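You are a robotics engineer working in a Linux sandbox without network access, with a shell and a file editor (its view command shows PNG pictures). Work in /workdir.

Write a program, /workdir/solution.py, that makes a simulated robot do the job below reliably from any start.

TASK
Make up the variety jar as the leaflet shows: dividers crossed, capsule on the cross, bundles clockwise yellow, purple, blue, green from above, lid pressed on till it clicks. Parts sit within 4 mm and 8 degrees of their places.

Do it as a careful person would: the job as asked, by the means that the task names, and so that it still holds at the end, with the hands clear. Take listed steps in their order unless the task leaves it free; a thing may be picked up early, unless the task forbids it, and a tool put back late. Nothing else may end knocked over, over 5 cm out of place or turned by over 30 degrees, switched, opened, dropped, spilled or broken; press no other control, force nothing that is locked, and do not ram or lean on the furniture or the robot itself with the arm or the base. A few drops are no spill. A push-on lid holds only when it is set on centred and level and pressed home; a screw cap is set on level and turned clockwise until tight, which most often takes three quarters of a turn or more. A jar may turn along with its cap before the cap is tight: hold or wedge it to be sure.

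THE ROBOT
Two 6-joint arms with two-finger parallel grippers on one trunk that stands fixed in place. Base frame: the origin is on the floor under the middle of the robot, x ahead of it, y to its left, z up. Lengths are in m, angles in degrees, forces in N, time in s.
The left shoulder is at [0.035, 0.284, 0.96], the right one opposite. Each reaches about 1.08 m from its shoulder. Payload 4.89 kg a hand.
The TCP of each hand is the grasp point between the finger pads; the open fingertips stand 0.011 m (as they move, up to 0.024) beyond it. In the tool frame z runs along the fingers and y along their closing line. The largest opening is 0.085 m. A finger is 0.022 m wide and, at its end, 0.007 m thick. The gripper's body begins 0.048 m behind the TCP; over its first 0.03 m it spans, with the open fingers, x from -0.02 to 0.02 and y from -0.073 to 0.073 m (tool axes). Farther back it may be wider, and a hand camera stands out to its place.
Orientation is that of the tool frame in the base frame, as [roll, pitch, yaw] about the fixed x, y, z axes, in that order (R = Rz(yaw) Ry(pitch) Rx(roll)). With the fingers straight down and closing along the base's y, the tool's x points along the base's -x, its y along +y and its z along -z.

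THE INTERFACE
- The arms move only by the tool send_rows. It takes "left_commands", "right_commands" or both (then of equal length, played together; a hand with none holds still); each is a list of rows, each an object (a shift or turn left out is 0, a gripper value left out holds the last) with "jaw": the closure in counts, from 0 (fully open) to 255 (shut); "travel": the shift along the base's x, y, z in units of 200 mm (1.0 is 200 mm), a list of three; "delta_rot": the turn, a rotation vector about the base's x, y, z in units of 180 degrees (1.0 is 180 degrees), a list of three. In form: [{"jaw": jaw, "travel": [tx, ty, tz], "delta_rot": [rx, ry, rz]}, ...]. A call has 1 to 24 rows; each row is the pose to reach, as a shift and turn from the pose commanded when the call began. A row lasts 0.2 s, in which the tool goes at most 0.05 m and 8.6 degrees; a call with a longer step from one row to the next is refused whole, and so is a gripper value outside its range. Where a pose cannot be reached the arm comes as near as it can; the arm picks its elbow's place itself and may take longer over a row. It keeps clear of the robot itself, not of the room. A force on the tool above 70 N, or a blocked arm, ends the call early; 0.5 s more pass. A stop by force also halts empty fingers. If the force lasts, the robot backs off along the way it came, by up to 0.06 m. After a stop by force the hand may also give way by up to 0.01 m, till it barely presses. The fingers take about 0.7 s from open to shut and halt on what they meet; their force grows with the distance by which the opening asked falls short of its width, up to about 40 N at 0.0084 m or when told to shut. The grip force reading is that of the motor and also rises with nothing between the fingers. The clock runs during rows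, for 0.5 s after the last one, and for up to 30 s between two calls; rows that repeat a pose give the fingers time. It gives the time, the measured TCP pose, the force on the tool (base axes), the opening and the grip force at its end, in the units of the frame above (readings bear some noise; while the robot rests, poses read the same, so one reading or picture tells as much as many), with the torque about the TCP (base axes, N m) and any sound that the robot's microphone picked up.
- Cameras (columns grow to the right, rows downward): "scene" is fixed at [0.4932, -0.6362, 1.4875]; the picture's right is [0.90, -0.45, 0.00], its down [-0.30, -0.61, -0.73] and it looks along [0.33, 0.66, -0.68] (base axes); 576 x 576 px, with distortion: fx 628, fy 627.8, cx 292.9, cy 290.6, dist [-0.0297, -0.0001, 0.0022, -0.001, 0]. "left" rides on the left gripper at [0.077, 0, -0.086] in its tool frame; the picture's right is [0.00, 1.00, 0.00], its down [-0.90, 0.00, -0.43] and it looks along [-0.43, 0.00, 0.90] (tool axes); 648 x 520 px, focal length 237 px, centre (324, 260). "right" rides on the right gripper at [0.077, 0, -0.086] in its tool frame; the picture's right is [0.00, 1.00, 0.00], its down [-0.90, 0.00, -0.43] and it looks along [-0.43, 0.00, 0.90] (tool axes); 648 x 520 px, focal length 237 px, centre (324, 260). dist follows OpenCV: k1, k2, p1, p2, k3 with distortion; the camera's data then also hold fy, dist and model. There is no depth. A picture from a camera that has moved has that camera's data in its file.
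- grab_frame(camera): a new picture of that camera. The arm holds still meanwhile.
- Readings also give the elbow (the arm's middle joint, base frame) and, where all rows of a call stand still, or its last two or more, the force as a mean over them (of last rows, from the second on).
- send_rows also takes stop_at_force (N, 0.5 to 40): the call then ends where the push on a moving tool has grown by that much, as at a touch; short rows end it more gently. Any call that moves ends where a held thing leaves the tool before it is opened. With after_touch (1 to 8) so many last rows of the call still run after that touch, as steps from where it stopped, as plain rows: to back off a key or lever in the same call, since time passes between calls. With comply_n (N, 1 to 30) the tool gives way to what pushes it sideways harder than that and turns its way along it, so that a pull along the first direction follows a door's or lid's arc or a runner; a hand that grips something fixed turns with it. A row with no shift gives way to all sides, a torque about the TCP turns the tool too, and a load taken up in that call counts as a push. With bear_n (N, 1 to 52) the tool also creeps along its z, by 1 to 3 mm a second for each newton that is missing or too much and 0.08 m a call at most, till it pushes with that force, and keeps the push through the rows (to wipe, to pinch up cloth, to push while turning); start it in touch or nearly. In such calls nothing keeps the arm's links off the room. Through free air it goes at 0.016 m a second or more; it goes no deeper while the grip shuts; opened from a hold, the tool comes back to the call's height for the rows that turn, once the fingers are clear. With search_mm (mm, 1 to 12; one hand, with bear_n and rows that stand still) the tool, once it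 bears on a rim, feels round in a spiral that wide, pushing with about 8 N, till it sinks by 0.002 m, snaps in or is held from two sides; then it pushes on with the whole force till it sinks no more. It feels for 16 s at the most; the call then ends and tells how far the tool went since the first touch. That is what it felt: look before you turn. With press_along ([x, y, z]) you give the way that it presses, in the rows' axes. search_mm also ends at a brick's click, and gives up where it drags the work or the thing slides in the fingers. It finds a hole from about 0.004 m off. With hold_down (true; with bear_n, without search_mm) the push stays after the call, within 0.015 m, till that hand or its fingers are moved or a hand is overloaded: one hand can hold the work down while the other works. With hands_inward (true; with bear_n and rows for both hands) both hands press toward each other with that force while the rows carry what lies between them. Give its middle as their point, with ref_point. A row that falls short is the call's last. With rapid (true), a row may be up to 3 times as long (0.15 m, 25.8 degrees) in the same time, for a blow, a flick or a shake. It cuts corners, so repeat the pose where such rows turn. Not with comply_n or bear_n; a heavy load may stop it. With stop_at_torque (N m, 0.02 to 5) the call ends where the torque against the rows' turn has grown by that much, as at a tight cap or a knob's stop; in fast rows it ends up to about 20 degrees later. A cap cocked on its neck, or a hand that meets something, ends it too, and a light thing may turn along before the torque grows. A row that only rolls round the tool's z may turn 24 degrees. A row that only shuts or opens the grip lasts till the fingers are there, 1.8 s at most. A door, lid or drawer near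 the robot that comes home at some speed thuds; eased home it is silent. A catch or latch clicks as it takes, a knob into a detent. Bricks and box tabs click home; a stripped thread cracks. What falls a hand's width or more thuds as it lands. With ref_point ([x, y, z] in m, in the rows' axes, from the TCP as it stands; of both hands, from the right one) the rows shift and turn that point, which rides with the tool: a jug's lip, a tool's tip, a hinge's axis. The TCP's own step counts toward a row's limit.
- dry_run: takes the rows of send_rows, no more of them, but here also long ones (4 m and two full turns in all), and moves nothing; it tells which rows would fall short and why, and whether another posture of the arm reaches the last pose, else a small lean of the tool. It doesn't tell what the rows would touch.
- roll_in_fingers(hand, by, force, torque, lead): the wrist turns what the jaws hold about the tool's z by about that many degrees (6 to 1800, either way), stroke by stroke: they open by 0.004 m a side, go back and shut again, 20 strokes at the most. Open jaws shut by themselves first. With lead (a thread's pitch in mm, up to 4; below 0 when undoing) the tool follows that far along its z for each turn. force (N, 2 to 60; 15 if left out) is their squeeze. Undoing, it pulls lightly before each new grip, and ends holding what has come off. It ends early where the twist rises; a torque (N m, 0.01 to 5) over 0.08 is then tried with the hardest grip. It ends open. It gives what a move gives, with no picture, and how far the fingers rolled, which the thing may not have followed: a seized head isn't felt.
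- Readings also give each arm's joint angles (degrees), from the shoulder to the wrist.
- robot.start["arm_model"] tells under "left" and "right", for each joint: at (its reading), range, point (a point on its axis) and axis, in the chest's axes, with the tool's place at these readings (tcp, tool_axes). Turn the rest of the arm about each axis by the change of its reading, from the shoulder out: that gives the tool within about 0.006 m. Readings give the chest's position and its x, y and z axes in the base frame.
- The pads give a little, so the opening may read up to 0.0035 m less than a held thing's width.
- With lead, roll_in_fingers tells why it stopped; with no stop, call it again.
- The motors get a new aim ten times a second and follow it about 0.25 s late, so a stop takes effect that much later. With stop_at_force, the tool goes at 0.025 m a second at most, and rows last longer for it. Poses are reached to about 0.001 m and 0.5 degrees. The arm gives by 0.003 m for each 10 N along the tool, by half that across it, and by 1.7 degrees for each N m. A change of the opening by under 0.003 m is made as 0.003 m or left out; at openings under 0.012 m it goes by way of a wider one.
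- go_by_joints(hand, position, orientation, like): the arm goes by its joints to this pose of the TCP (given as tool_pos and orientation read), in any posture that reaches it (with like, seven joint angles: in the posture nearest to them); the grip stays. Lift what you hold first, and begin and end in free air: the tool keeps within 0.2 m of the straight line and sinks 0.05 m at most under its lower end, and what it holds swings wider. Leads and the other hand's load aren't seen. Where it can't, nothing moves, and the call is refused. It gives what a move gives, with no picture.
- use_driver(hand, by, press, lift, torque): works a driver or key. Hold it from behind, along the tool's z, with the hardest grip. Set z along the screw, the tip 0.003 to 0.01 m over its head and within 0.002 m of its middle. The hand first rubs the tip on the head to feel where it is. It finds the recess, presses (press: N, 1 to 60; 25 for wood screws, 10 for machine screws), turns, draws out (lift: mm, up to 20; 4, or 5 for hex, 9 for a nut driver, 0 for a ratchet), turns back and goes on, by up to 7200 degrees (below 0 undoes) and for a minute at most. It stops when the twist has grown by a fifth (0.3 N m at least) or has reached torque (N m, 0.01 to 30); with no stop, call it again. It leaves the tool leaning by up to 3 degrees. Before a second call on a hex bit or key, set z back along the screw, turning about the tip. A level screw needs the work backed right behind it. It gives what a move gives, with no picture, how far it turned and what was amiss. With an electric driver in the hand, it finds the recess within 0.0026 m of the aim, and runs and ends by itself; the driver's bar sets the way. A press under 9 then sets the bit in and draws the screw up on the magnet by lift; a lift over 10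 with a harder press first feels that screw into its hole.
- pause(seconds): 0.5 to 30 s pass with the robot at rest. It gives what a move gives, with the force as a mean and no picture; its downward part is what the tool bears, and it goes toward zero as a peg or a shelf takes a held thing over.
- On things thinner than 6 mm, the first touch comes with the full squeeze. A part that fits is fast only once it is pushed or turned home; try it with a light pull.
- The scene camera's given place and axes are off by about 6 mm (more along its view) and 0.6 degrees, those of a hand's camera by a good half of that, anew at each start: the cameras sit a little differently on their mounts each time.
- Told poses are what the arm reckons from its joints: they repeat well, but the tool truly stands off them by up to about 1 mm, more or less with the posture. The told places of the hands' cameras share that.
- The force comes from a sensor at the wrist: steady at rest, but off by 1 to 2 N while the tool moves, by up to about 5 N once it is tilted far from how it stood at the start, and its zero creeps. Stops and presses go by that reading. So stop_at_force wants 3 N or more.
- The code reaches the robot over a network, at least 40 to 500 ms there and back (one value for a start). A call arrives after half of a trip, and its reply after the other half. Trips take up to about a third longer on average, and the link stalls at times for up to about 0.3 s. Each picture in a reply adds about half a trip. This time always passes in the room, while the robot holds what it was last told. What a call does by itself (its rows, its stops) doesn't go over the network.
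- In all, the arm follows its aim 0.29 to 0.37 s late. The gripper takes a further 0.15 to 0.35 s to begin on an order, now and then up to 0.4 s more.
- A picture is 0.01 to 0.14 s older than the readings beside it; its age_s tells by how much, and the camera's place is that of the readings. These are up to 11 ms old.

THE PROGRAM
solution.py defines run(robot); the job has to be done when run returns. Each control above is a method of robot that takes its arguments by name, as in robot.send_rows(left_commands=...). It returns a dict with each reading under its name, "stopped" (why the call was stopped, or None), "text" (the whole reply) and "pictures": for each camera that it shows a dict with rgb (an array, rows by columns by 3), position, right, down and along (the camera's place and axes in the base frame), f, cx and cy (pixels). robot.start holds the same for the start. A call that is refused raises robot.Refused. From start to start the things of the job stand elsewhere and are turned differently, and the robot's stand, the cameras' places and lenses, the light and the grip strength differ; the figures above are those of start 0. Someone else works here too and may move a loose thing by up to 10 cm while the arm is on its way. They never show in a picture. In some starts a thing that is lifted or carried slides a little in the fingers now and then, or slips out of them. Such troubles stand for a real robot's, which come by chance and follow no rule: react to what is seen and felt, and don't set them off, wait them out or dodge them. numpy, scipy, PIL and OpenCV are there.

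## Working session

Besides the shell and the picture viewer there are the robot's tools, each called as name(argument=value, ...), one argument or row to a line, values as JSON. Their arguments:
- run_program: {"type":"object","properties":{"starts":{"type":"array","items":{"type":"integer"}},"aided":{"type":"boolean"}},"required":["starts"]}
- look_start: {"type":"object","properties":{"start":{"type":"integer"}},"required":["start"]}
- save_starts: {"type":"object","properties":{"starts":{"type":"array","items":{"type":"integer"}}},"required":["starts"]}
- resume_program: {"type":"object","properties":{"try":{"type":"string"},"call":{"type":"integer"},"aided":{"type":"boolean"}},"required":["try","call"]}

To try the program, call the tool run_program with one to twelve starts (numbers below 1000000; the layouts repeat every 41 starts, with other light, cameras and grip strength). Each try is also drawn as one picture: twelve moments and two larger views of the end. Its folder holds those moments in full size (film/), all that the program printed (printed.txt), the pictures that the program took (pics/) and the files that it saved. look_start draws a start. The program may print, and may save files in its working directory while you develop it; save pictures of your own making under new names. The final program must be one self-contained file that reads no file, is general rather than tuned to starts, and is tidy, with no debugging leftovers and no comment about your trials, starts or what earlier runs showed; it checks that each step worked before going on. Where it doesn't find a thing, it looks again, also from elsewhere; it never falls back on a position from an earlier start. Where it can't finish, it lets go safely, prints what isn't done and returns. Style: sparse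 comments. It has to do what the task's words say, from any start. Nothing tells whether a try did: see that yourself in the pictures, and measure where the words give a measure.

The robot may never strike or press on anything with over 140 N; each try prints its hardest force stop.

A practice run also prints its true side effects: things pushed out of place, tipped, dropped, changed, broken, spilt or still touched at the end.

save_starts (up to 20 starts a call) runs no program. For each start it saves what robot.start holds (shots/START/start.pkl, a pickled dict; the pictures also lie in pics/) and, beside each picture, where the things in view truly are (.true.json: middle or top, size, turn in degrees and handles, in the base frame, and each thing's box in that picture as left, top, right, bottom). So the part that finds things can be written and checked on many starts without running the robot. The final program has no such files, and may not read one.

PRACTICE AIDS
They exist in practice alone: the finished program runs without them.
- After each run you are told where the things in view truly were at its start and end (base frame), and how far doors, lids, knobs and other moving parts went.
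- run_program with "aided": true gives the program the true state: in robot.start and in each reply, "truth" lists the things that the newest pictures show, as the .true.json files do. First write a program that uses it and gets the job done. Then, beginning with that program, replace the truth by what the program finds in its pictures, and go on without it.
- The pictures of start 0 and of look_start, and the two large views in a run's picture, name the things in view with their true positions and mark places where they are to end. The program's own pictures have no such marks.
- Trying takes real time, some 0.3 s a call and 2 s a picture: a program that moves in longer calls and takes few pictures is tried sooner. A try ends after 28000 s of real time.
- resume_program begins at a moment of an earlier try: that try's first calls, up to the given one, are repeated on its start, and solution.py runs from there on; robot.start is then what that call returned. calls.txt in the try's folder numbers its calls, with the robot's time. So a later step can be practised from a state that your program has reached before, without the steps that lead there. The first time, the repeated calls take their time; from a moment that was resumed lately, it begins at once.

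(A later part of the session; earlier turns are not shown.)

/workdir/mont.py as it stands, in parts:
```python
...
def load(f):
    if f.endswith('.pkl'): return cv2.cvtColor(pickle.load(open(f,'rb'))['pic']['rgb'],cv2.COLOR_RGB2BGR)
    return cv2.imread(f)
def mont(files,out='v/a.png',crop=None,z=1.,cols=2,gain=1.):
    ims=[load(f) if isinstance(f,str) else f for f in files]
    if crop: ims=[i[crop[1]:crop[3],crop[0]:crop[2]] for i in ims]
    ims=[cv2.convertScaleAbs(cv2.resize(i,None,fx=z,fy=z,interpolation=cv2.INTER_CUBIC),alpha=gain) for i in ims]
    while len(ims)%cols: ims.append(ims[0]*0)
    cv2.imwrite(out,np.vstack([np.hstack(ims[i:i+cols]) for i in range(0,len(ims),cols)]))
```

```bash
cd /workdir; ls; ls runs shots shots/0 shots/0/* | head -80; cat lib0.py; cat mont.py
```

```text
lib0.py
mont.py
pics
runs
shots
solution.py
start0
summ.py
v
shots/0/start.pkl

runs:
002_start1
003_start0
004_start0
005_start0
006_start0
007_start0
007_start2
007_start3
007_start4
007_start5
008_start0
008_start2
008_start3
008_start4
008_start5
009_start2
010_start10
011_start12
012_start2

shots:
0
1
10
11
12
13
14
15
16
17
18
19
2
3
4
5
6
7
8
9

shots/0:
pics
start.pkl

shots/0/pics:
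000_left.json
000_left.png
000_left.true.json
000_right.json
000_right.png
000_right.true.json
000_scene.json
000_scene.png
000_scene.true.json
import numpy as np, cv2, pickle
from scipy.spatial.transform import Rotation as Rot

def down(yaw=0., lean=0.):
    return Rot.from_euler('z', yaw, degrees=True) * Rot.from_euler('y', -lean, degrees=True) * Rot.from_euler('y', 180, degrees=True)

class Arm:
    def __init__(s, robot, side, st):
        s.r, s.side, s.st = robot, side, st
    @property
    def p(s): return np.array(s.st['last'][s.side+'_tool_pos'])
    @property
    def R(s): return Rot.from_euler('xyz', s.st['last'][s.side+'_orientation'], degrees=True)
    @property
    def F(s): return np.array(s.st['last'][s.side+'_force'])
    @property
    def gap(s): return s.st['last'][s.side+'_finger_gap']
    def send(s, rows, **k):
        o = s.r.send_rows(**{s.side+'_commands': rows}, **k)
        s.st['last'] = o
        return o
    def go(s, p=None, R=None, step=0.04, turn=8., jaw=None, **k):
        p = s.p if p is None else np.array(p, float)
        R = s.R if R is None else R
        while True:
            d = p - s.p; rv = (R*s.R.inv()).as_rotvec(degrees=True)
            n = max(1, int(np.ceil(max(np.linalg.norm(d)/step, np.linalg.norm(rv)/turn))))
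            rows = [dict(travel=(d*i/n/0.2).tolist(), delta_rot=(rv*i/n/180).tolist()) for i in range(1, min(n,24)+1)]
            if jaw is not None:
                for r in rows: r['jaw'] = jaw
            o = s.send(rows, **k)
            if n <= 24 or o['stopped']: return o
    def jaw(s, j):
        return s.send([dict(jaw=j)])
    def pic(s, name=None):
        o = s.r.grab_frame(camera=s.side)
        if name:
            pickle.dump(dict(pic=o['pictures'][s.side], p=s.p, R=s.R.as_matrix(), gap=s.gap, truth=o.get('truth')), open(name+'.pkl','wb'))
        return o

def truth(robot, name=None):
    T = robot.grab_frame(camera='scene')['truth']
    return [t for t in T if name is None or name in t['name']]
def show(robot, name):
    for t in truth(robot, name): print('   T', t['name'], t['centre'], t['yaw'], t['tilt'], t['foot_top_z'])
def count(gap): return int(round(np.clip(255*(1-gap/0.0852),0,255)))
def rep(A, tag, o=None):
    l=A.st['last']
    print(tag, l['stopped'], A.p, np.round(A.R.as_euler('xyz',degrees=True),1), 'F', A.F, 'M', l[A.side+'_moment'], 'gap', A.gap, l[A.side+'_grasp_force'], [x for x in l['text'].split('\n') if ':' not in x or 'sound' in x or 'hear' in x])
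import cv2,pickle,numpy as np,sys
def load(f):
    if f.endswith('.pkl'): return cv2.cvtColor(pickle.load(open(f,'rb'))['pic']['rgb'],cv2.COLOR_RGB2BGR)
    return cv2.imread(f)
def mont(files,out='v/a.png',crop=None,z=1.,cols=2,gain=1.):
    ims=[load(f) if isinstance(f,str) else f for f in files]
    if crop: ims=[i[crop[1]:crop[3],crop[0]:crop[2]] for i in ims]
    ims=[cv2.convertScaleAbs(cv2.resize(i,None,fx=z,fy=z,interpolation=cv2.INTER_CUBIC),alpha=gain) for i in ims]
    while len(ims)%cols: ims.append(ims[0]*0)
    cv2.imwrite(out,np.vstack([np.hstack(ims[i:i+cols]) for i in range(0,len(ims),cols)]))
```

View /workdir/start0/pics/000_scene.png

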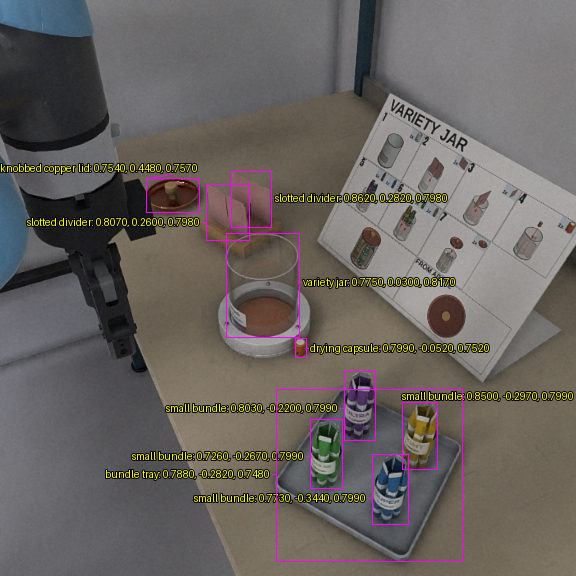

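```bash
cd /workdir; cat summ.py; python3 - <<'E'
import json,pickle,numpy as np
for s in range(20):
    T={}
    for c in ['scene','left','right']:
        j=json.load(open(f'shots/{s}/pics/000_{c}.true.json'))
        if s==0 and c=='scene': print(json.dumps(j)[:1500])
        L=j if isinstance(j,list) else j.get('things',j)
        for t in L: T[(t['name'],tuple(t['centre']))]=t
    print(s,' | '.join(f"{n.split()[-1][:4]} {c[0]:.3f},{c[1]:.3f},{t['yaw']:.0f}" for (n,c),t in sorted(T.items()) if c[1]>-0.55))
st=pickle.load(open('shots/0/start.pkl','rb')); print(st.keys()); print(st['arm_model']['left'])
E
```

```text
import json,pickle,glob,os,numpy as np
for i in sorted(int(os.path.basename(p)) for p in glob.glob('shots/*')):
    th={}
    for c in ['scene','left','right']:
        for t in json.load(open(f'shots/{i}/pics/000_{c}.true.json'))['things']:
            th[(t['name'],tuple(t['centre']))]=t
    d=pickle.load(open(f'shots/{i}/start.pkl','rb'))
    def g(n): return [t for k,t in sorted(th.items()) if n in k[0]]
    def s(n): 
        a=g(n)
        if not a: return '   -   '
        return '(%.2f %.2f %.3f)'%(*np.mean([t['centre'][:2] for t in a],0),a[0]['foot_top_z'][0])
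    print(i,'jar',s('jar'),'div',s('slotted'),g('slotted')[0]['yaw'],'cap',s('capsule'),'lid',s('lid'),'bun',s('small'),'L',d['left_tool_pos'],'R',d['right_tool_pos'],d['chest position'][2],round(d['left']['f'] if 'left' in d else d['pictures']['left']['f']), 'dist' in d['pictures']['left'])
{"time_s": 0.0, "things": [{"name": "slotted divider", "centre": [0.807, 0.26, 0.798], "size": [0.101, 0.002, 0.101], "yaw": -68.0, "tilt": 2, "foot_top_z": [0.748, 0.849], "box": [206, 184, 249, 240]}, {"name": "slotted divider", "centre": [0.862, 0.282, 0.798], "size": [0.101, 0.002, 0.101], "yaw": -68.0, "tilt": 178, "foot_top_z": [0.748, 0.849], "box": [231, 171, 271, 227]}, {"name": "drying capsule", "centre": [0.799, -0.052, 0.752], "size": [0.018, 0.018, 0.024], "yaw": 126.0, "tilt": 0, "foot_top_z": [0.74, 0.764], "box": [295, 338, 306, 357]}, {"name": "small bundle", "centre": [0.85, -0.297, 0.799], "size": [0.038, 0.038, 0.11], "yaw": -73.0, "tilt": 0, "foot_top_z": [0.744, 0.854], "box": [402, 402, 437, 469]}, {"name": "small bundle", "centre": [0.726, -0.267, 0.799], "size": [0.038, 0.038, 0.11], "yaw": -61.0, "tilt": 0, "foot_top_z": [0.744, 0.854], "box": [310, 419, 342, 488]}, {"name": "small bundle", "centre": [0.773, -0.344, 0.799], "size": [0.038, 0.038, 0.11], "yaw": -49.0, "tilt": 0, "foot_top_z": [0.744, 0.854], "box": [372, 454, 408, 524]}, {"name": "small bundle", "centre": [0.803, -0.22, 0.799], "size": [0.038, 0.038, 0.11], "yaw": -37.0, "tilt": 0, "foot_top_z": [0.744, 0.854], "box": [344, 371, 375, 440]}, {"name": "knobbed copper lid", "centre": [0.754, 0.448, 0.757], "size": [0.111, 0.111, 0.034], "yaw": 8.0, "tilt": 0, "foot_top_z": [0.74, 0.774], "box": [146, 178, 199, 212]}, {"name": "variety jar", "centre": [0.775, 0.03, 0.817], "size": [0.109,
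0 tray 0.788,-0.282,-58 | caps 0.799,-0.052,126 | lid 0.754,0.448,8 | divi 0.807,0.260,-68 | divi 0.862,0.282,-68 | bund 0.726,-0.267,-61 | bund 0.773,-0.344,-49 | bund 0.803,-0.220,-37 | bund 0.850,-0.297,-73 | jar 0.775,0.030,-90
1 tray 0.857,-0.291,-85 | stan 0.747,0.234,-83 | caps 0.903,0.146,129 | lid 0.766,0.540,-173 | divi 0.718,0.231,-83 | divi 0.777,0.238,-83 | bund 0.808,-0.250,-88 | bund 0.816,-0.340,-76 | bund 0.898,-0.243,-64 | bund 0.906,-0.332,-100 | jar 0.775,0.080,-90
2 tray 0.778,-0.201,-64 | caps 0.907,0.021,67 | lid 0.686,0.180,73 | divi 0.825,0.289,-114 | divi 0.880,0.265,-114 | bund 0.718,-0.181,-67 | bund 0.758,-0.262,-55 | bund 0.798,-0.141,-43 | bund 0.838,-0.222,-79 | jar 0.775,0.030,-90
3 stan 0.716,0.332,-120 | caps 0.922,-0.037,-6 | lid 0.914,0.413,89 | divi 0.690,0.347,-120 | divi 0.742,0.317,-120 | bund 0.828,-0.273,-83 | bund 0.843,-0.362,-71 | bund 0.917,-0.258,-59 | bund 0.932,-0.347,-95 | jar 0.775,0.030,-90
4 caps 0.676,-0.069,3 | lid 0.864,0.528,128 | divi 0.794,0.170,-72 | divi 0.851,0.189,-72 | bund 0.859,-0.341,-88 | bund 0.871,-0.252,-100 | bund 0.949,-0.352,-112 | bund 0.960,-0.263,-76 | jar 0.775,0.030,-90
5 tray 0.762,-0.365,-89 | stan 0.726,0.287,-86 | caps 0.724,0.158,40 | lid 0.705,0.542,148 | divi 0.696,0.285,-86 | divi 0.756,0.289,-86 | bund 0.716,-0.321,-92 | bund 0.718,-0.411,-80 | bund 0.806,-0.319,-68 | bund 0.808,-0.409,-104 | jar 0.775,0.030,-90
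6 tray 0.789,-0.159,-125 | stan 0.709,0.402,-77 | caps 0.856,0.176,-79 | lid 0.707,0.574,168 | divi 0.680,0.395,-77 | divi 0.738,0.409,-77 | bund 0.726,-0.170,-116 | bund 0.778,-0.096,-128 | bund 0.800,-0.221,-140 | bund 0.851,-0.147,-104 | jar 0.775,0.130,-90
7 tray 0.744,-0.287,-122 | stan 0.674,0.196,-81 | caps 0.822,0.018,58 | lid 0.936,0.346,93 | divi 0.644,0.191,-81 | divi 0.703,0.201,-81 | bund 0.682,-0.301,-113 | bund 0.730,-0.225,-125 | bund 0.758,-0.349,-137 | bund 0.806,-0.273,-101 | jar 0.775,-0.070,-90
8 tray 0.701,-0.230,-83 | stan 0.804,0.304,-88 | caps 0.702,-0.038,-155 | lid 0.668,0.331,90 | divi 0.774,0.302,-88 | divi 0.834,0.305,-88 | bund 0.651,-0.191,-86 | bund 0.661,-0.280,-74 | bund 0.740,-0.180,-62 | bund 0.750,-0.270,-98 | jar 0.775,0.080,-90
9 tray 0.899,-0.372,-82 | stan 0.934,0.159,-79 | caps 0.819,0.252,138 | lid 0.967,0.442,-169 | divi 0.905,0.154,-79 | divi 0.964,0.165,-79 | bund 0.849,-0.334,-85 | bund 0.861,-0.423,-73 | bund 0.938,-0.321,-61 | bund 0.950,-0.410,-97 | jar 0.875,-0.020,-90
10 tray 0.746,-0.181,-69 | stan 0.869,0.230,-88 | caps 0.669,0.161,-50 | lid 0.695,0.426,-132 | divi 0.839,0.229,-88 | divi 0.899,0.231,-88 | bund 0.687,-0.155,-72 | bund 0.720,-0.239,-60 | bund 0.771,-0.123,-48 | bund 0.804,-0.206,-84 | jar 0.775,0.080,-90
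11 tray 0.725,-0.264,-86 | caps 0.880,-0.022,135 | lid 0.761,0.369,121 | divi 0.812,0.202,-78 | divi 0.870,0.214,-78 | bund 0.677,-0.222,-89 | bund 0.683,-0.312,-77 | bund 0.767,-0.216,-65 | bund 0.773,-0.306,-101
12 tray 0.884,-0.300,-87 | caps 0.625,-0.041,65 | lid 0.871,0.468,141 | divi 0.800,0.306,-109 | divi 0.857,0.287,-109 | bund 0.837,-0.257,-90 | bund 0.841,-0.347,-78 | bund 0.927,-0.252,-66 | bund 0.931,-0.342,-102 | jar 0.775,0.030,-90
13 tray 0.781,-0.412,-84 | stan 0.681,0.094,-83 | caps 0.904,-0.182,-94 | lid 0.944,0.347,-96 | divi 0.652,0.091,-83 | divi 0.711,0.098,-83 | bund 0.732,-0.372,-87 | bund 0.741,-0.461,-75 | bund 0.821,-0.363,-63 | bund 0.830,-0.452,-99 | jar 0.775,-0.070,-90
14 tray 0.764,-0.325,-104 | stan 0.852,0.206,-114 | caps 0.735,0.057,149 | lid 0.804,0.395,-125 | divi 0.825,0.218,-114 | divi 0.880,0.194,-114 | bund 0.709,-0.357,-95 | bund 0.731,-0.270,-107 | bund 0.796,-0.379,-119 | bund 0.818,-0.292,-83 | jar 0.825,-0.020,-90
15 caps 0.790,0.291,-118 | lid 0.827,0.658,15 | divi 0.861,0.347,-107 | divi 0.918,0.330,-107 | bund 0.769,-0.249,-84 | bund 0.773,-0.159,-96 | bund 0.859,-0.254,-108 | bund 0.863,-0.164,-72 | jar 0.775,0.130,-90
16 tray 0.782,-0.290,-87 | stan 0.747,0.225,-68 | caps 0.711,0.066,142 | lid 0.775,0.549,-171 | divi 0.719,0.214,-68 | divi 0.775,0.236,-68 | bund 0.735,-0.247,-90 | bund 0.739,-0.337,-78 | bund 0.825,-0.243,-66 | bund 0.829,-0.332,-102 | jar 0.825,0.080,-90
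17 tray 0.795,-0.396,-87 | stan 0.807,0.074,-92 | caps 0.787,0.348,-66 | lid 0.674,0.243,177 | divi 0.778,0.075,-92 | divi 0.837,0.073,-92 | bund 0.748,-0.354,-90 | bund 0.752,-0.444,-78 | bund 0.838,-0.349,-66 | bund 0.842,-0.439,-102
18 tray 0.824,-0.275,-90 | caps 0.689,0.141,50 | lid 0.903,0.538,-112 | divi 0.832,0.222,-52 | divi 0.879,0.258,-52 | bund 0.778,-0.230,-93 | bund 0.779,-0.320,-81 | bund 0.868,-0.229,-69 | bund 0.869,-0.319,-105
19 stan 0.860,0.361,-111 | caps 0.914,0.074,32 | lid 0.694,0.284,155 | divi 0.832,0.372,-111 | divi 0.888,0.351,-111 | bund 0.811,-0.291,-61 | bund 0.859,-0.367,-49 | bund 0.887,-0.243,-37 | bund 0.935,-0.319,-73 | jar 0.825,0.080,-90
dict_keys(['stopped', 'text', 't', 'left_tool_pos', 'left_orientation', 'left_force', 'left_moment', 'left_finger_gap', 'left_grasp_force', 'left_joint angles', 'left_elbow', 'right_tool_pos', 'right_orientation', 'right_force', 'right_moment', 'right_finger_gap', 'right_grasp_force', 'right_joint angles', 'right_elbow', 'chest position', 'chest axes', 'pictures', 'arm_model'])
{'at': [10.63, 1.19, 0.0, 95.38, 96.53, 90.01, 10.63], 'range': [[-170.0, 170.0], [-95.0, 112.0], [0.0, 0.0], [2.0, 164.0], [-66.0, 273.0], [-170.0, 170.0], [-175.0, 175.0]], 'point': [[0.06, 0.42, 0.0], [0.0346, 0.2844, 0.0], [0.0346, 0.2844, 0.0], [0.0674, 0.4115, 0.4249], [0.4502, 0.3397, 0.38], [0.4267, 0.2148, 0.38], [0.525, 0.1964, 0.28]], 'axis': [[0.0, 0.0, -1.0], [0.1844, 0.9828, 0.0], [0.0, 0.0, 0.0], [0.1844, 0.9828, 0.0], [-0.1844, -0.9828, 0.0], [0.9828, -0.1844, -0.0007], [0.0007, -0.0003, 1.0]], 'slides': [False, False, False, False, False, False, False], 'tcp': [0.5249, 0.1965, 0.1379], 'tool_axes': [[-1.0, 0.0, 0.0007], [0.0, 1.0, 0.0003], [-0.0007, 0.0003, -1.0]]}
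```

```bash
cd /workdir; python3 -c "
from mont import *
mont([f'shots/{s}/pics/000_{c}.png' for s in (0,3,7) for c in ('left','right')],cols=2,z=0.9)"
```

```text
(no output)
```

View /workdir/v/a.png

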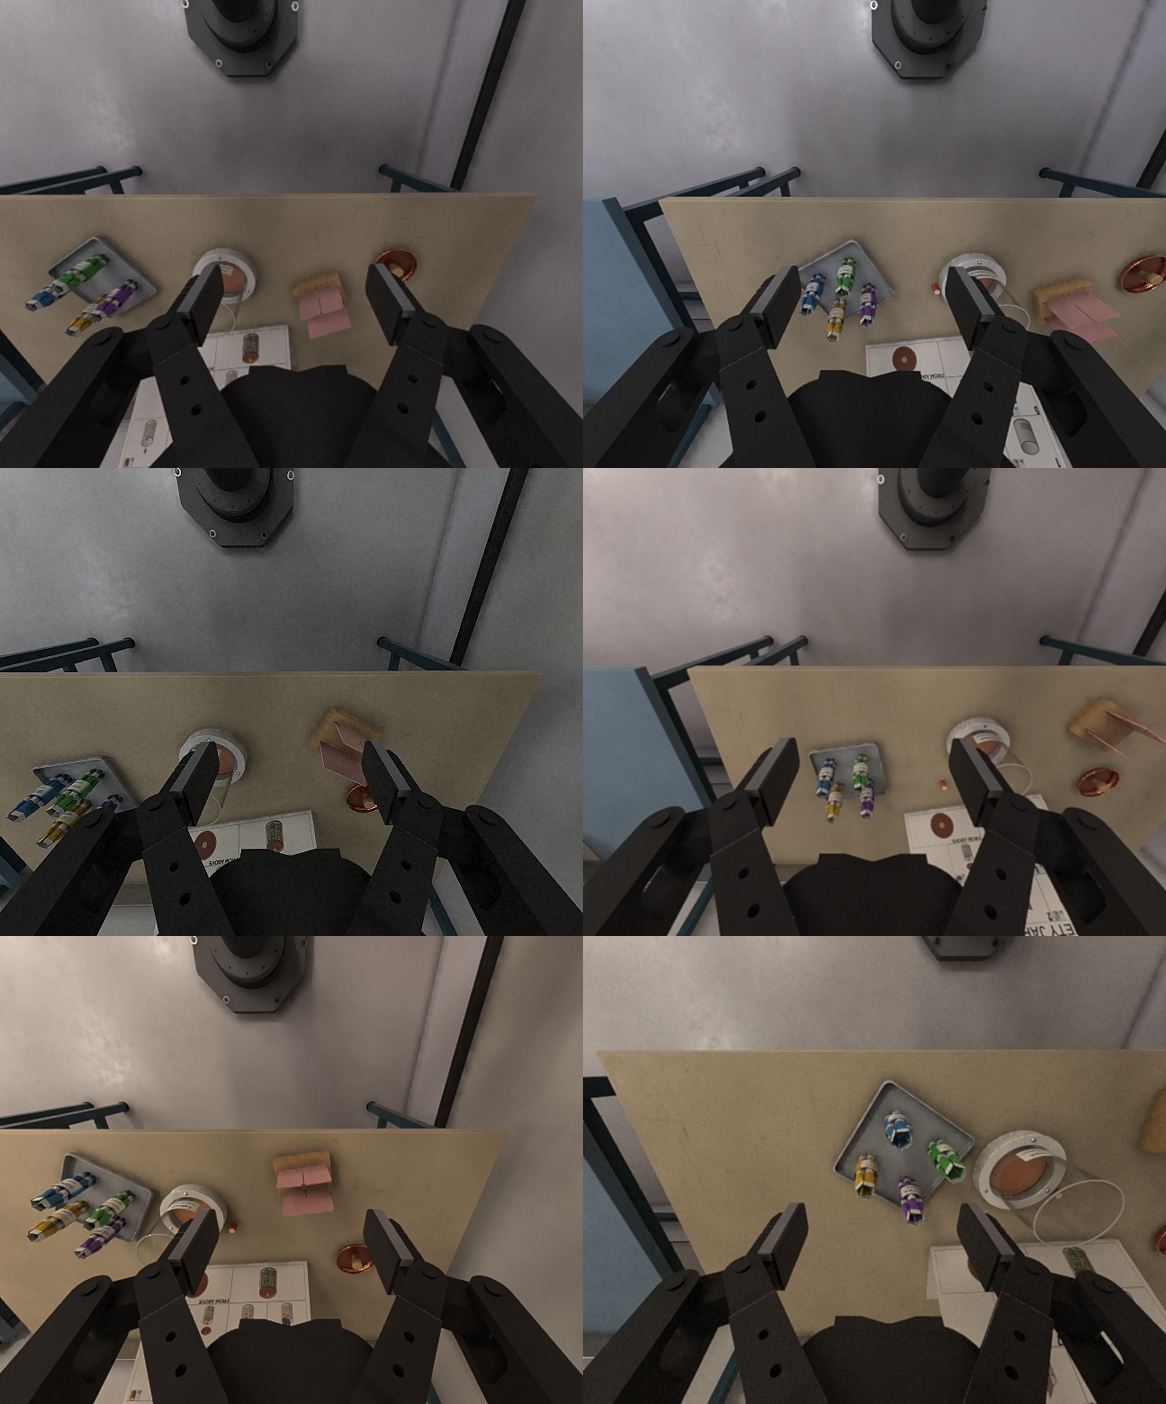

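```bash
mkdir -p /workdir/src; cd /workdir; python3 - <<'E'
import pickle,numpy as np
for s in (0,7,9):
    st=pickle.load(open(f'shots/{s}/start.pkl','rb')); print(st['arm_model']['right']['point'],st['arm_model']['right']['axis'],st['arm_model']['right']['range'], st['right_joint angles'])
for s in range(20):
    st=pickle.load(open(f'shots/{s}/start.pkl','rb')); print(s,st['left_tool_pos'],st['left_orientation'],st['right_tool_pos'],st['right_orientation'],st['chest position'])
print({k:(v if k!='rgb' else v.shape) for k,v in st['pictures']['scene'].items()})
print({k:(v if k!='rgb' else v.shape) for k,v in st['pictures']['left'].items()})
E
python3 - <<'E'
import json
for s in range(20):
    T={}
    for c in ['scene','left','right']:
        for t in json.load(open(f'/workdir/shots/{s}/pics/000_{c}.true.json'))['things']: T[t['name']]=t
    if s==0: print(list(T))
    for n,t in T.items():
        if 'leaf' in n or 'hold' in n or 'ring' in n: print(s,t)
E
tail -30 runs/009_start2/printed.txt
```

```text
[[0.06, -0.42, 0.0], [0.0368, -0.284, 0.0], [0.0368, -0.284, 0.0], [0.0613, -0.4127, 0.425], [0.444, -0.3474, 0.3705], [0.4226, -0.2222, 0.3705], [0.5212, -0.2053, 0.2705]] [[0.0, 0.0, 1.0], [-0.1681, 0.9858, 0.0], [0.0, 0.0, 0.0], [-0.1681, 0.9858, 0.0], [0.1681, -0.9858, 0.0], [-0.9858, -0.1681, -0.0003], [0.0001, 0.0011, -1.0]] [[-170.0, 170.0], [-95.0, 112.0], [0.0, 0.0], [2.0, 164.0], [-66.0, 273.0], [-170.0, 170.0], [-175.0, 175.0]] [9.7, 0.3, 0.0, 97.6, 98.0, 89.9, 9.7]
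[[0.06, -0.42, 0.0], [0.0696, -0.2823, 0.0], [0.0696, -0.2823, 0.0], [0.1861, -0.4218, 0.4059], [0.5654, -0.4482, 0.3105], [0.5742, -0.3215, 0.3105], [0.674, -0.3286, 0.2104]] [[0.0, 0.0, 1.0], [0.0696, 0.9976, 0.0], [0.0, 0.0, 0.0], [0.0696, 0.9976, 0.0], [-0.0696, -0.9976, 0.0], [-0.9976, 0.0696, 0.0002], [-0.0003, -0.0014, -1.0]] [[-170.0, 170.0], [-95.0, 112.0], [0.0, 0.0], [2.0, 164.0], [-66.0, 273.0], [-170.0, 170.0], [-175.0, 175.0]] [-4.0, 17.2, 0.0, 86.9, 104.1, 90.1, -4.0]
[[0.06, -0.42, 0.0], [0.069, -0.2823, 0.0], [0.069, -0.2823, 0.0], [0.0985, -0.4155, 0.4233], [0.4713, -0.4399, 0.3046], [0.4796, -0.3131, 0.3046], [0.5792, -0.3196, 0.2045]] [[0.0, 0.0, 1.0], [0.0652, 0.9979, 0.0], [0.0, 0.0, 0.0], [0.0652, 0.9979, 0.0], [-0.0652, -0.9979, 0.0], [-0.9979, 0.0652, 0.0013], [-0.0013, 0.0001, -1.0]] [[-170.0, 170.0], [-95.0, 112.0], [0.0, 0.0], [2.0, 164.0], [-66.0, 273.0], [-170.0, 170.0], [-175.0, 175.0]] [-3.7, 5.1, 0.0, 102.5, 107.5, 90.0, -3.8]
0 [0.5249, 0.1965, 1.0981] [180.0, 0.0, 180.0] [0.5211, -0.2052, 1.0886] [179.9, 0.0, -180.0] [-0.0001, -0.0001, 0.96]
1 [0.5291, 0.1844, 1.0756] [-180.0, 0.0, 180.0] [0.6701, -0.2989, 1.0494] [180.0, 0.0, -180.0] [0.0001, -0.0, 0.96]
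2 [0.5035, 0.2468, 1.0622] [-180.0, 0.0, -180.0] [0.53, -0.1826, 1.0617] [-180.0, 0.0, 180.0] [-0.0002, -0.0, 0.9599]
3 [0.5192, 0.2105, 1.0655] [-180.0, 0.1, 179.9] [0.5073, -0.2379, 1.1262] [180.0, 0.0, 179.9] [-0.0, -0.0002, 0.9599]
4 [0.5374, 0.1589, 1.1062] [180.0, 0.0, 180.0] [0.6529, -0.3932, 1.1209] [-180.0, 0.0, -179.9] [0.0, -0.0001, 0.96]
5 [0.5182, 0.2133, 1.1098] [-180.0, 0.0, -180.0] [0.6416, -0.2648, 1.0457] [180.0, 0.0, -180.0] [-0.0001, -0.0001, 0.96]
6 [0.4985, 0.2574, 1.1204] [179.9, 0.1, 180.0] [0.5478, -0.1164, 1.0897] [179.9, 0.0, 180.0] [-0.0001, 0.0001, 0.96]
7 [0.5342, 0.1693, 1.0961] [-180.0, 0.0, -180.0] [0.674, -0.329, 1.0284] [-179.9, 0.0, 180.0] [0.0001, -0.0001, 0.9601]
8 [0.6271, 0.2183, 1.0749] [179.9, 0.1, -180.0] [0.6612, -0.2613, 1.0239] [-180.0, 0.0, 180.0] [0.0001, -0.0001, 0.9598]
9 [0.6839, 0.2737, 1.0345] [180.0, 0.1, -180.0] [0.5791, -0.3197, 1.0225] [180.0, -0.1, -180.0] [-0.0, -0.0001, 0.9599]
10 [0.6581, 0.2748, 1.0682] [-180.0, 0.0, 180.0] [0.5226, -0.2027, 1.1159] [179.9, 0.0, -180.0] [-0.0001, -0.0, 0.96]
11 [0.5292, 0.1851, 1.1231] [-180.0, 0.0, 180.0] [0.6575, -0.3763, 1.0977] [-179.9, 0.0, -180.0] [-0.0001, -0.0, 0.9599]
12 [0.5627, 0.1994, 1.1068] [180.0, 0.0, -180.0] [0.6074, -0.2921, 1.0288] [180.0, 0.0, 180.0] [0.0003, 0.0001, 0.9601]
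13 [0.5582, 0.0516, 1.0375] [-180.0, 0.1, -180.0] [0.4932, -0.3932, 1.038] [-179.9, 0.0, 180.0] [-0.0002, -0.0001, 0.96]
14 [0.5298, 0.1825, 1.0317] [180.0, 0.1, 180.0] [0.6641, -0.3834, 1.0924] [-179.9, 0.0, 180.0] [0.0002, 0.0, 0.96]
15 [0.4911, 0.2697, 1.0822] [-179.8, 0.0, -179.9] [0.5444, -0.1329, 1.0954] [179.9, 0.0, 180.0] [0.0, 0.0001, 0.9598]
16 [0.5502, 0.2354, 1.0989] [-180.0, 0.0, -180.0] [0.4887, -0.2758, 1.0759] [179.9, 0.0, -180.0] [-0.0001, -0.0001, 0.9601]
17 [0.6263, 0.2318, 1.1103] [-180.0, 0.0, -180.0] [0.6274, -0.4132, 1.1165] [179.9, 0.0, -180.0] [-0.0, 0.0001, 0.9599]
18 [0.5176, 0.2147, 1.1084] [180.0, 0.1, -180.0] [0.5469, -0.2697, 1.0657] [-180.0, 0.0, 180.0] [-0.0001, -0.0001, 0.9599]
19 [0.6825, 0.277, 1.0412] [-180.0, 0.0, -180.0] [0.5026, -0.2476, 1.0997] [-180.0, 0.0, 180.0] [0.0001, 0.0001, 0.9599]
{'position': array([0.7996, 0.7992, 1.4132]), 'right': array([-1.    ,  0.0058,  0.    ]), 'down': array([ 0.0035,  0.5958, -0.8032]), 'along': array([-0.0047, -0.8031, -0.5958]), 'f': 563.5, 'cx': 292.9, 'cy': 290.6, 'fy': 563.3, 'dist': array([-0.0297, -0.0001,  0.0022, -0.001 ,  0.    ]), 'model': 'radial', 'age_s': 0.104, 'rgb': (576, 576, 3)}
{'position': array([0.6056, 0.2772, 1.1274]), 'right': array([-2.1e-03,  1.0e+00,  3.0e-04]), 'down': array([0.9028, 0.0019, 0.4301]), 'along': array([ 0.4301,  0.0012, -0.9028]), 'f': 237.1, 'cx': 324.0, 'cy': 260.0, 'age_s': 0.118, 'rgb': (520, 648, 3)}
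['slotted divider', 'drying capsule', 'small bundle', 'knobbed copper lid', 'variety jar', 'bundle tray']
t: 166.1
left_tool_pos: [0.777, 0.03, 0.9167]
left_orientation: [179.9, -0.1, -179.9]
left_force: [-0.4, 0.1, 1.4]
left_moment: [0.01, 0.1, 0.03]
left_finger_gap: 0.0255
left_grasp_force: 40.0
left_joint angles: [19.1, 49.2, 0.0, 52.4, 101.5, 90.1, 19.2]
left_elbow: [0.3621, 0.3079, 1.2381]
right_tool_pos: [0.757, -0.1202, 0.9899]
right_orientation: [179.9, 60.1, -90.4]
right_force: [0.9, 0.9, -2.8]
right_moment: [0.28, 0.05, 0.04]
right_finger_gap: 0.0853
right_grasp_force: 0.0
right_joint angles: [-3.6, 35.2, 0.0, 83.2, 112.6, 30.1, -96.7]
right_elbow: [0.305, -0.4279, 1.3069]
left joints allow a turn about the tool's z of: [190.0, -150.0]
chest position: [-0.0003, -0.0, 0.9599]
chest axes: [[1.0, 0.0, 0.0001], [0.0, 1.0, 0.0], [-0.0001, 0.0, 1.0]]
stopped in row 2 (left hand): the force on the tool changed by as much as was asked; the commanded pose now lies on the row's line, as far along as the tool got
10 t: 167.5 ['t: 167.5', "left joints allow a turn about the tool's z of: [190.0, -150.0]", 'heard: snap', "stopped in row 1 (left hand): the force on the tool changed by as much as was asked; the commanded pose now lies on the row's line, as far along as the tool got"] dict_keys(['stopped', 'text', 't', 'left_tool_pos', 'left_orientation', 'left_force', 'left_moment', 'left_finger_gap', 'left_grasp_force', 'left_joint angles', 'left_elbow', 'right_tool_pos', 'right_orientation', 'right_force', 'right_moment', 'right_finger_gap', 'right_grasp_force', 'right_joint angles', 'right_elbow', "left joints allow a turn about the tool's z of", 'chest position', 'chest axes', 'heard', 'stopped in row 1 (left hand)', 'truth', 'pictures'])
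press [('ivider', [0.778, 0.031, 0.801], -90.0, 0), ('ivider', [0.778, 0.031, 0.801], 0.0, 179), ('er lid', [0.778, 0.03, 0.894], 73.0, 0), ('ty jar', [0.777, 0.03, 0.817], -90.0, 0)] [0.7772 0.03   0.9156] [0.1 0.3 0. ] 0.0255 True
20 t: 169.1 ['t: 169.1', "left joints allow a turn about the tool's z of: [190.0, -150.0]", "stopped in row 1 (left hand): the force on the tool changed by as much as was asked; the commanded pose now lies on the row's line, as far along as the tool got"] dict_keys(['stopped', 'text', 't', 'left_tool_pos', 'left_orientation', 'left_force', 'left_moment', 'left_finger_gap', 'left_grasp_force', 'left_joint angles', 'left_elbow', 'right_tool_pos', 'right_orientation', 'right_force', 'right_moment', 'right_finger_gap', 'right_grasp_force', 'right_joint angles', 'right_elbow', "left joints allow a turn about the tool's z of", 'chest position', 'chest axes', 'stopped in row 1 (left hand)', 'truth', 'pictures'])
press [('ivider', [0.778, 0.031, 0.801], -90.0, 0), ('ivider', [0.778, 0.031, 0.801], 0.0, 179), ('er lid', [0.778, 0.03, 0.894], 73.0, 0), ('ty jar', [0.777, 0.03, 0.817], -90.0, 0)] [0.7775 0.0297 0.9154] [-0.1  0.5  1. ] 0.0255 True
30 t: 171.0 ['t: 171.0', "left joints allow a turn about the tool's z of: [190.0, -150.0]"] dict_keys(['stopped', 'text', 't', 'left_tool_pos', 'left_orientation', 'left_force', 'left_moment', 'left_finger_gap', 'left_grasp_force', 'left_joint angles', 'left_elbow', 'right_tool_pos', 'right_orientation', 'right_force', 'right_moment', 'right_finger_gap', 'right_grasp_force', 'right_joint angles', 'right_elbow', "left joints allow a turn about the tool's z of", 'chest position', 'chest axes', 'truth', 'pictures'])
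press [('ivider', [0.778, 0.031, 0.8], -89.0, 0), ('ivider', [0.778, 0.031, 0.8], 0.0, 180), ('er lid', [0.777, 0.03, 0.894], 73.0, 0), ('ty jar', [0.777, 0.03, 0.817], -90.0, 0)] [0.7777 0.0298 0.9045] [-1.6  1.3 26.9] 0.0252 False
40 t: 172.4 ['t: 172.4', "left joints allow a turn about the tool's z of: [190.0, -150.0]"] dict_keys(['stopped', 'text', 't', 'left_tool_pos', 'left_orientation', 'left_force', 'left_moment', 'left_finger_gap', 'left_grasp_force', 'left_joint angles', 'left_elbow', 'right_tool_pos', 'right_orientation', 'right_force', 'right_moment', 'right_finger_gap', 'right_grasp_force', 'right_joint angles', 'right_elbow', "left joints allow a turn about the tool's z of", 'chest position', 'chest axes', 'truth', 'pictures'])
press [('ivider', [0.778, 0.031, 0.8], -89.0, 0), ('ivider', [0.778, 0.031, 0.8], 1.0, 180), ('er lid', [0.777, 0.03, 0.894], 73.0, 0), ('ty jar', [0.777, 0.03, 0.817], -90.0, 0)] [0.7779 0.0297 0.9024] [-2.6  2.1 49.6] 0.0252 False
pull [('ivider', [0.778, 0.031, 0.8], -89.0, 0), ('ivider', [0.778, 0.031, 0.8], 1.0, 180), ('er lid', [0.777, 0.03, 0.894], 73.0, 0), ('ty jar', [0.777, 0.03, 0.817], -90.0, 0)] [0.7778 0.0297 0.9024] [-0.9  1.1 39. ] 0.0252 False
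```

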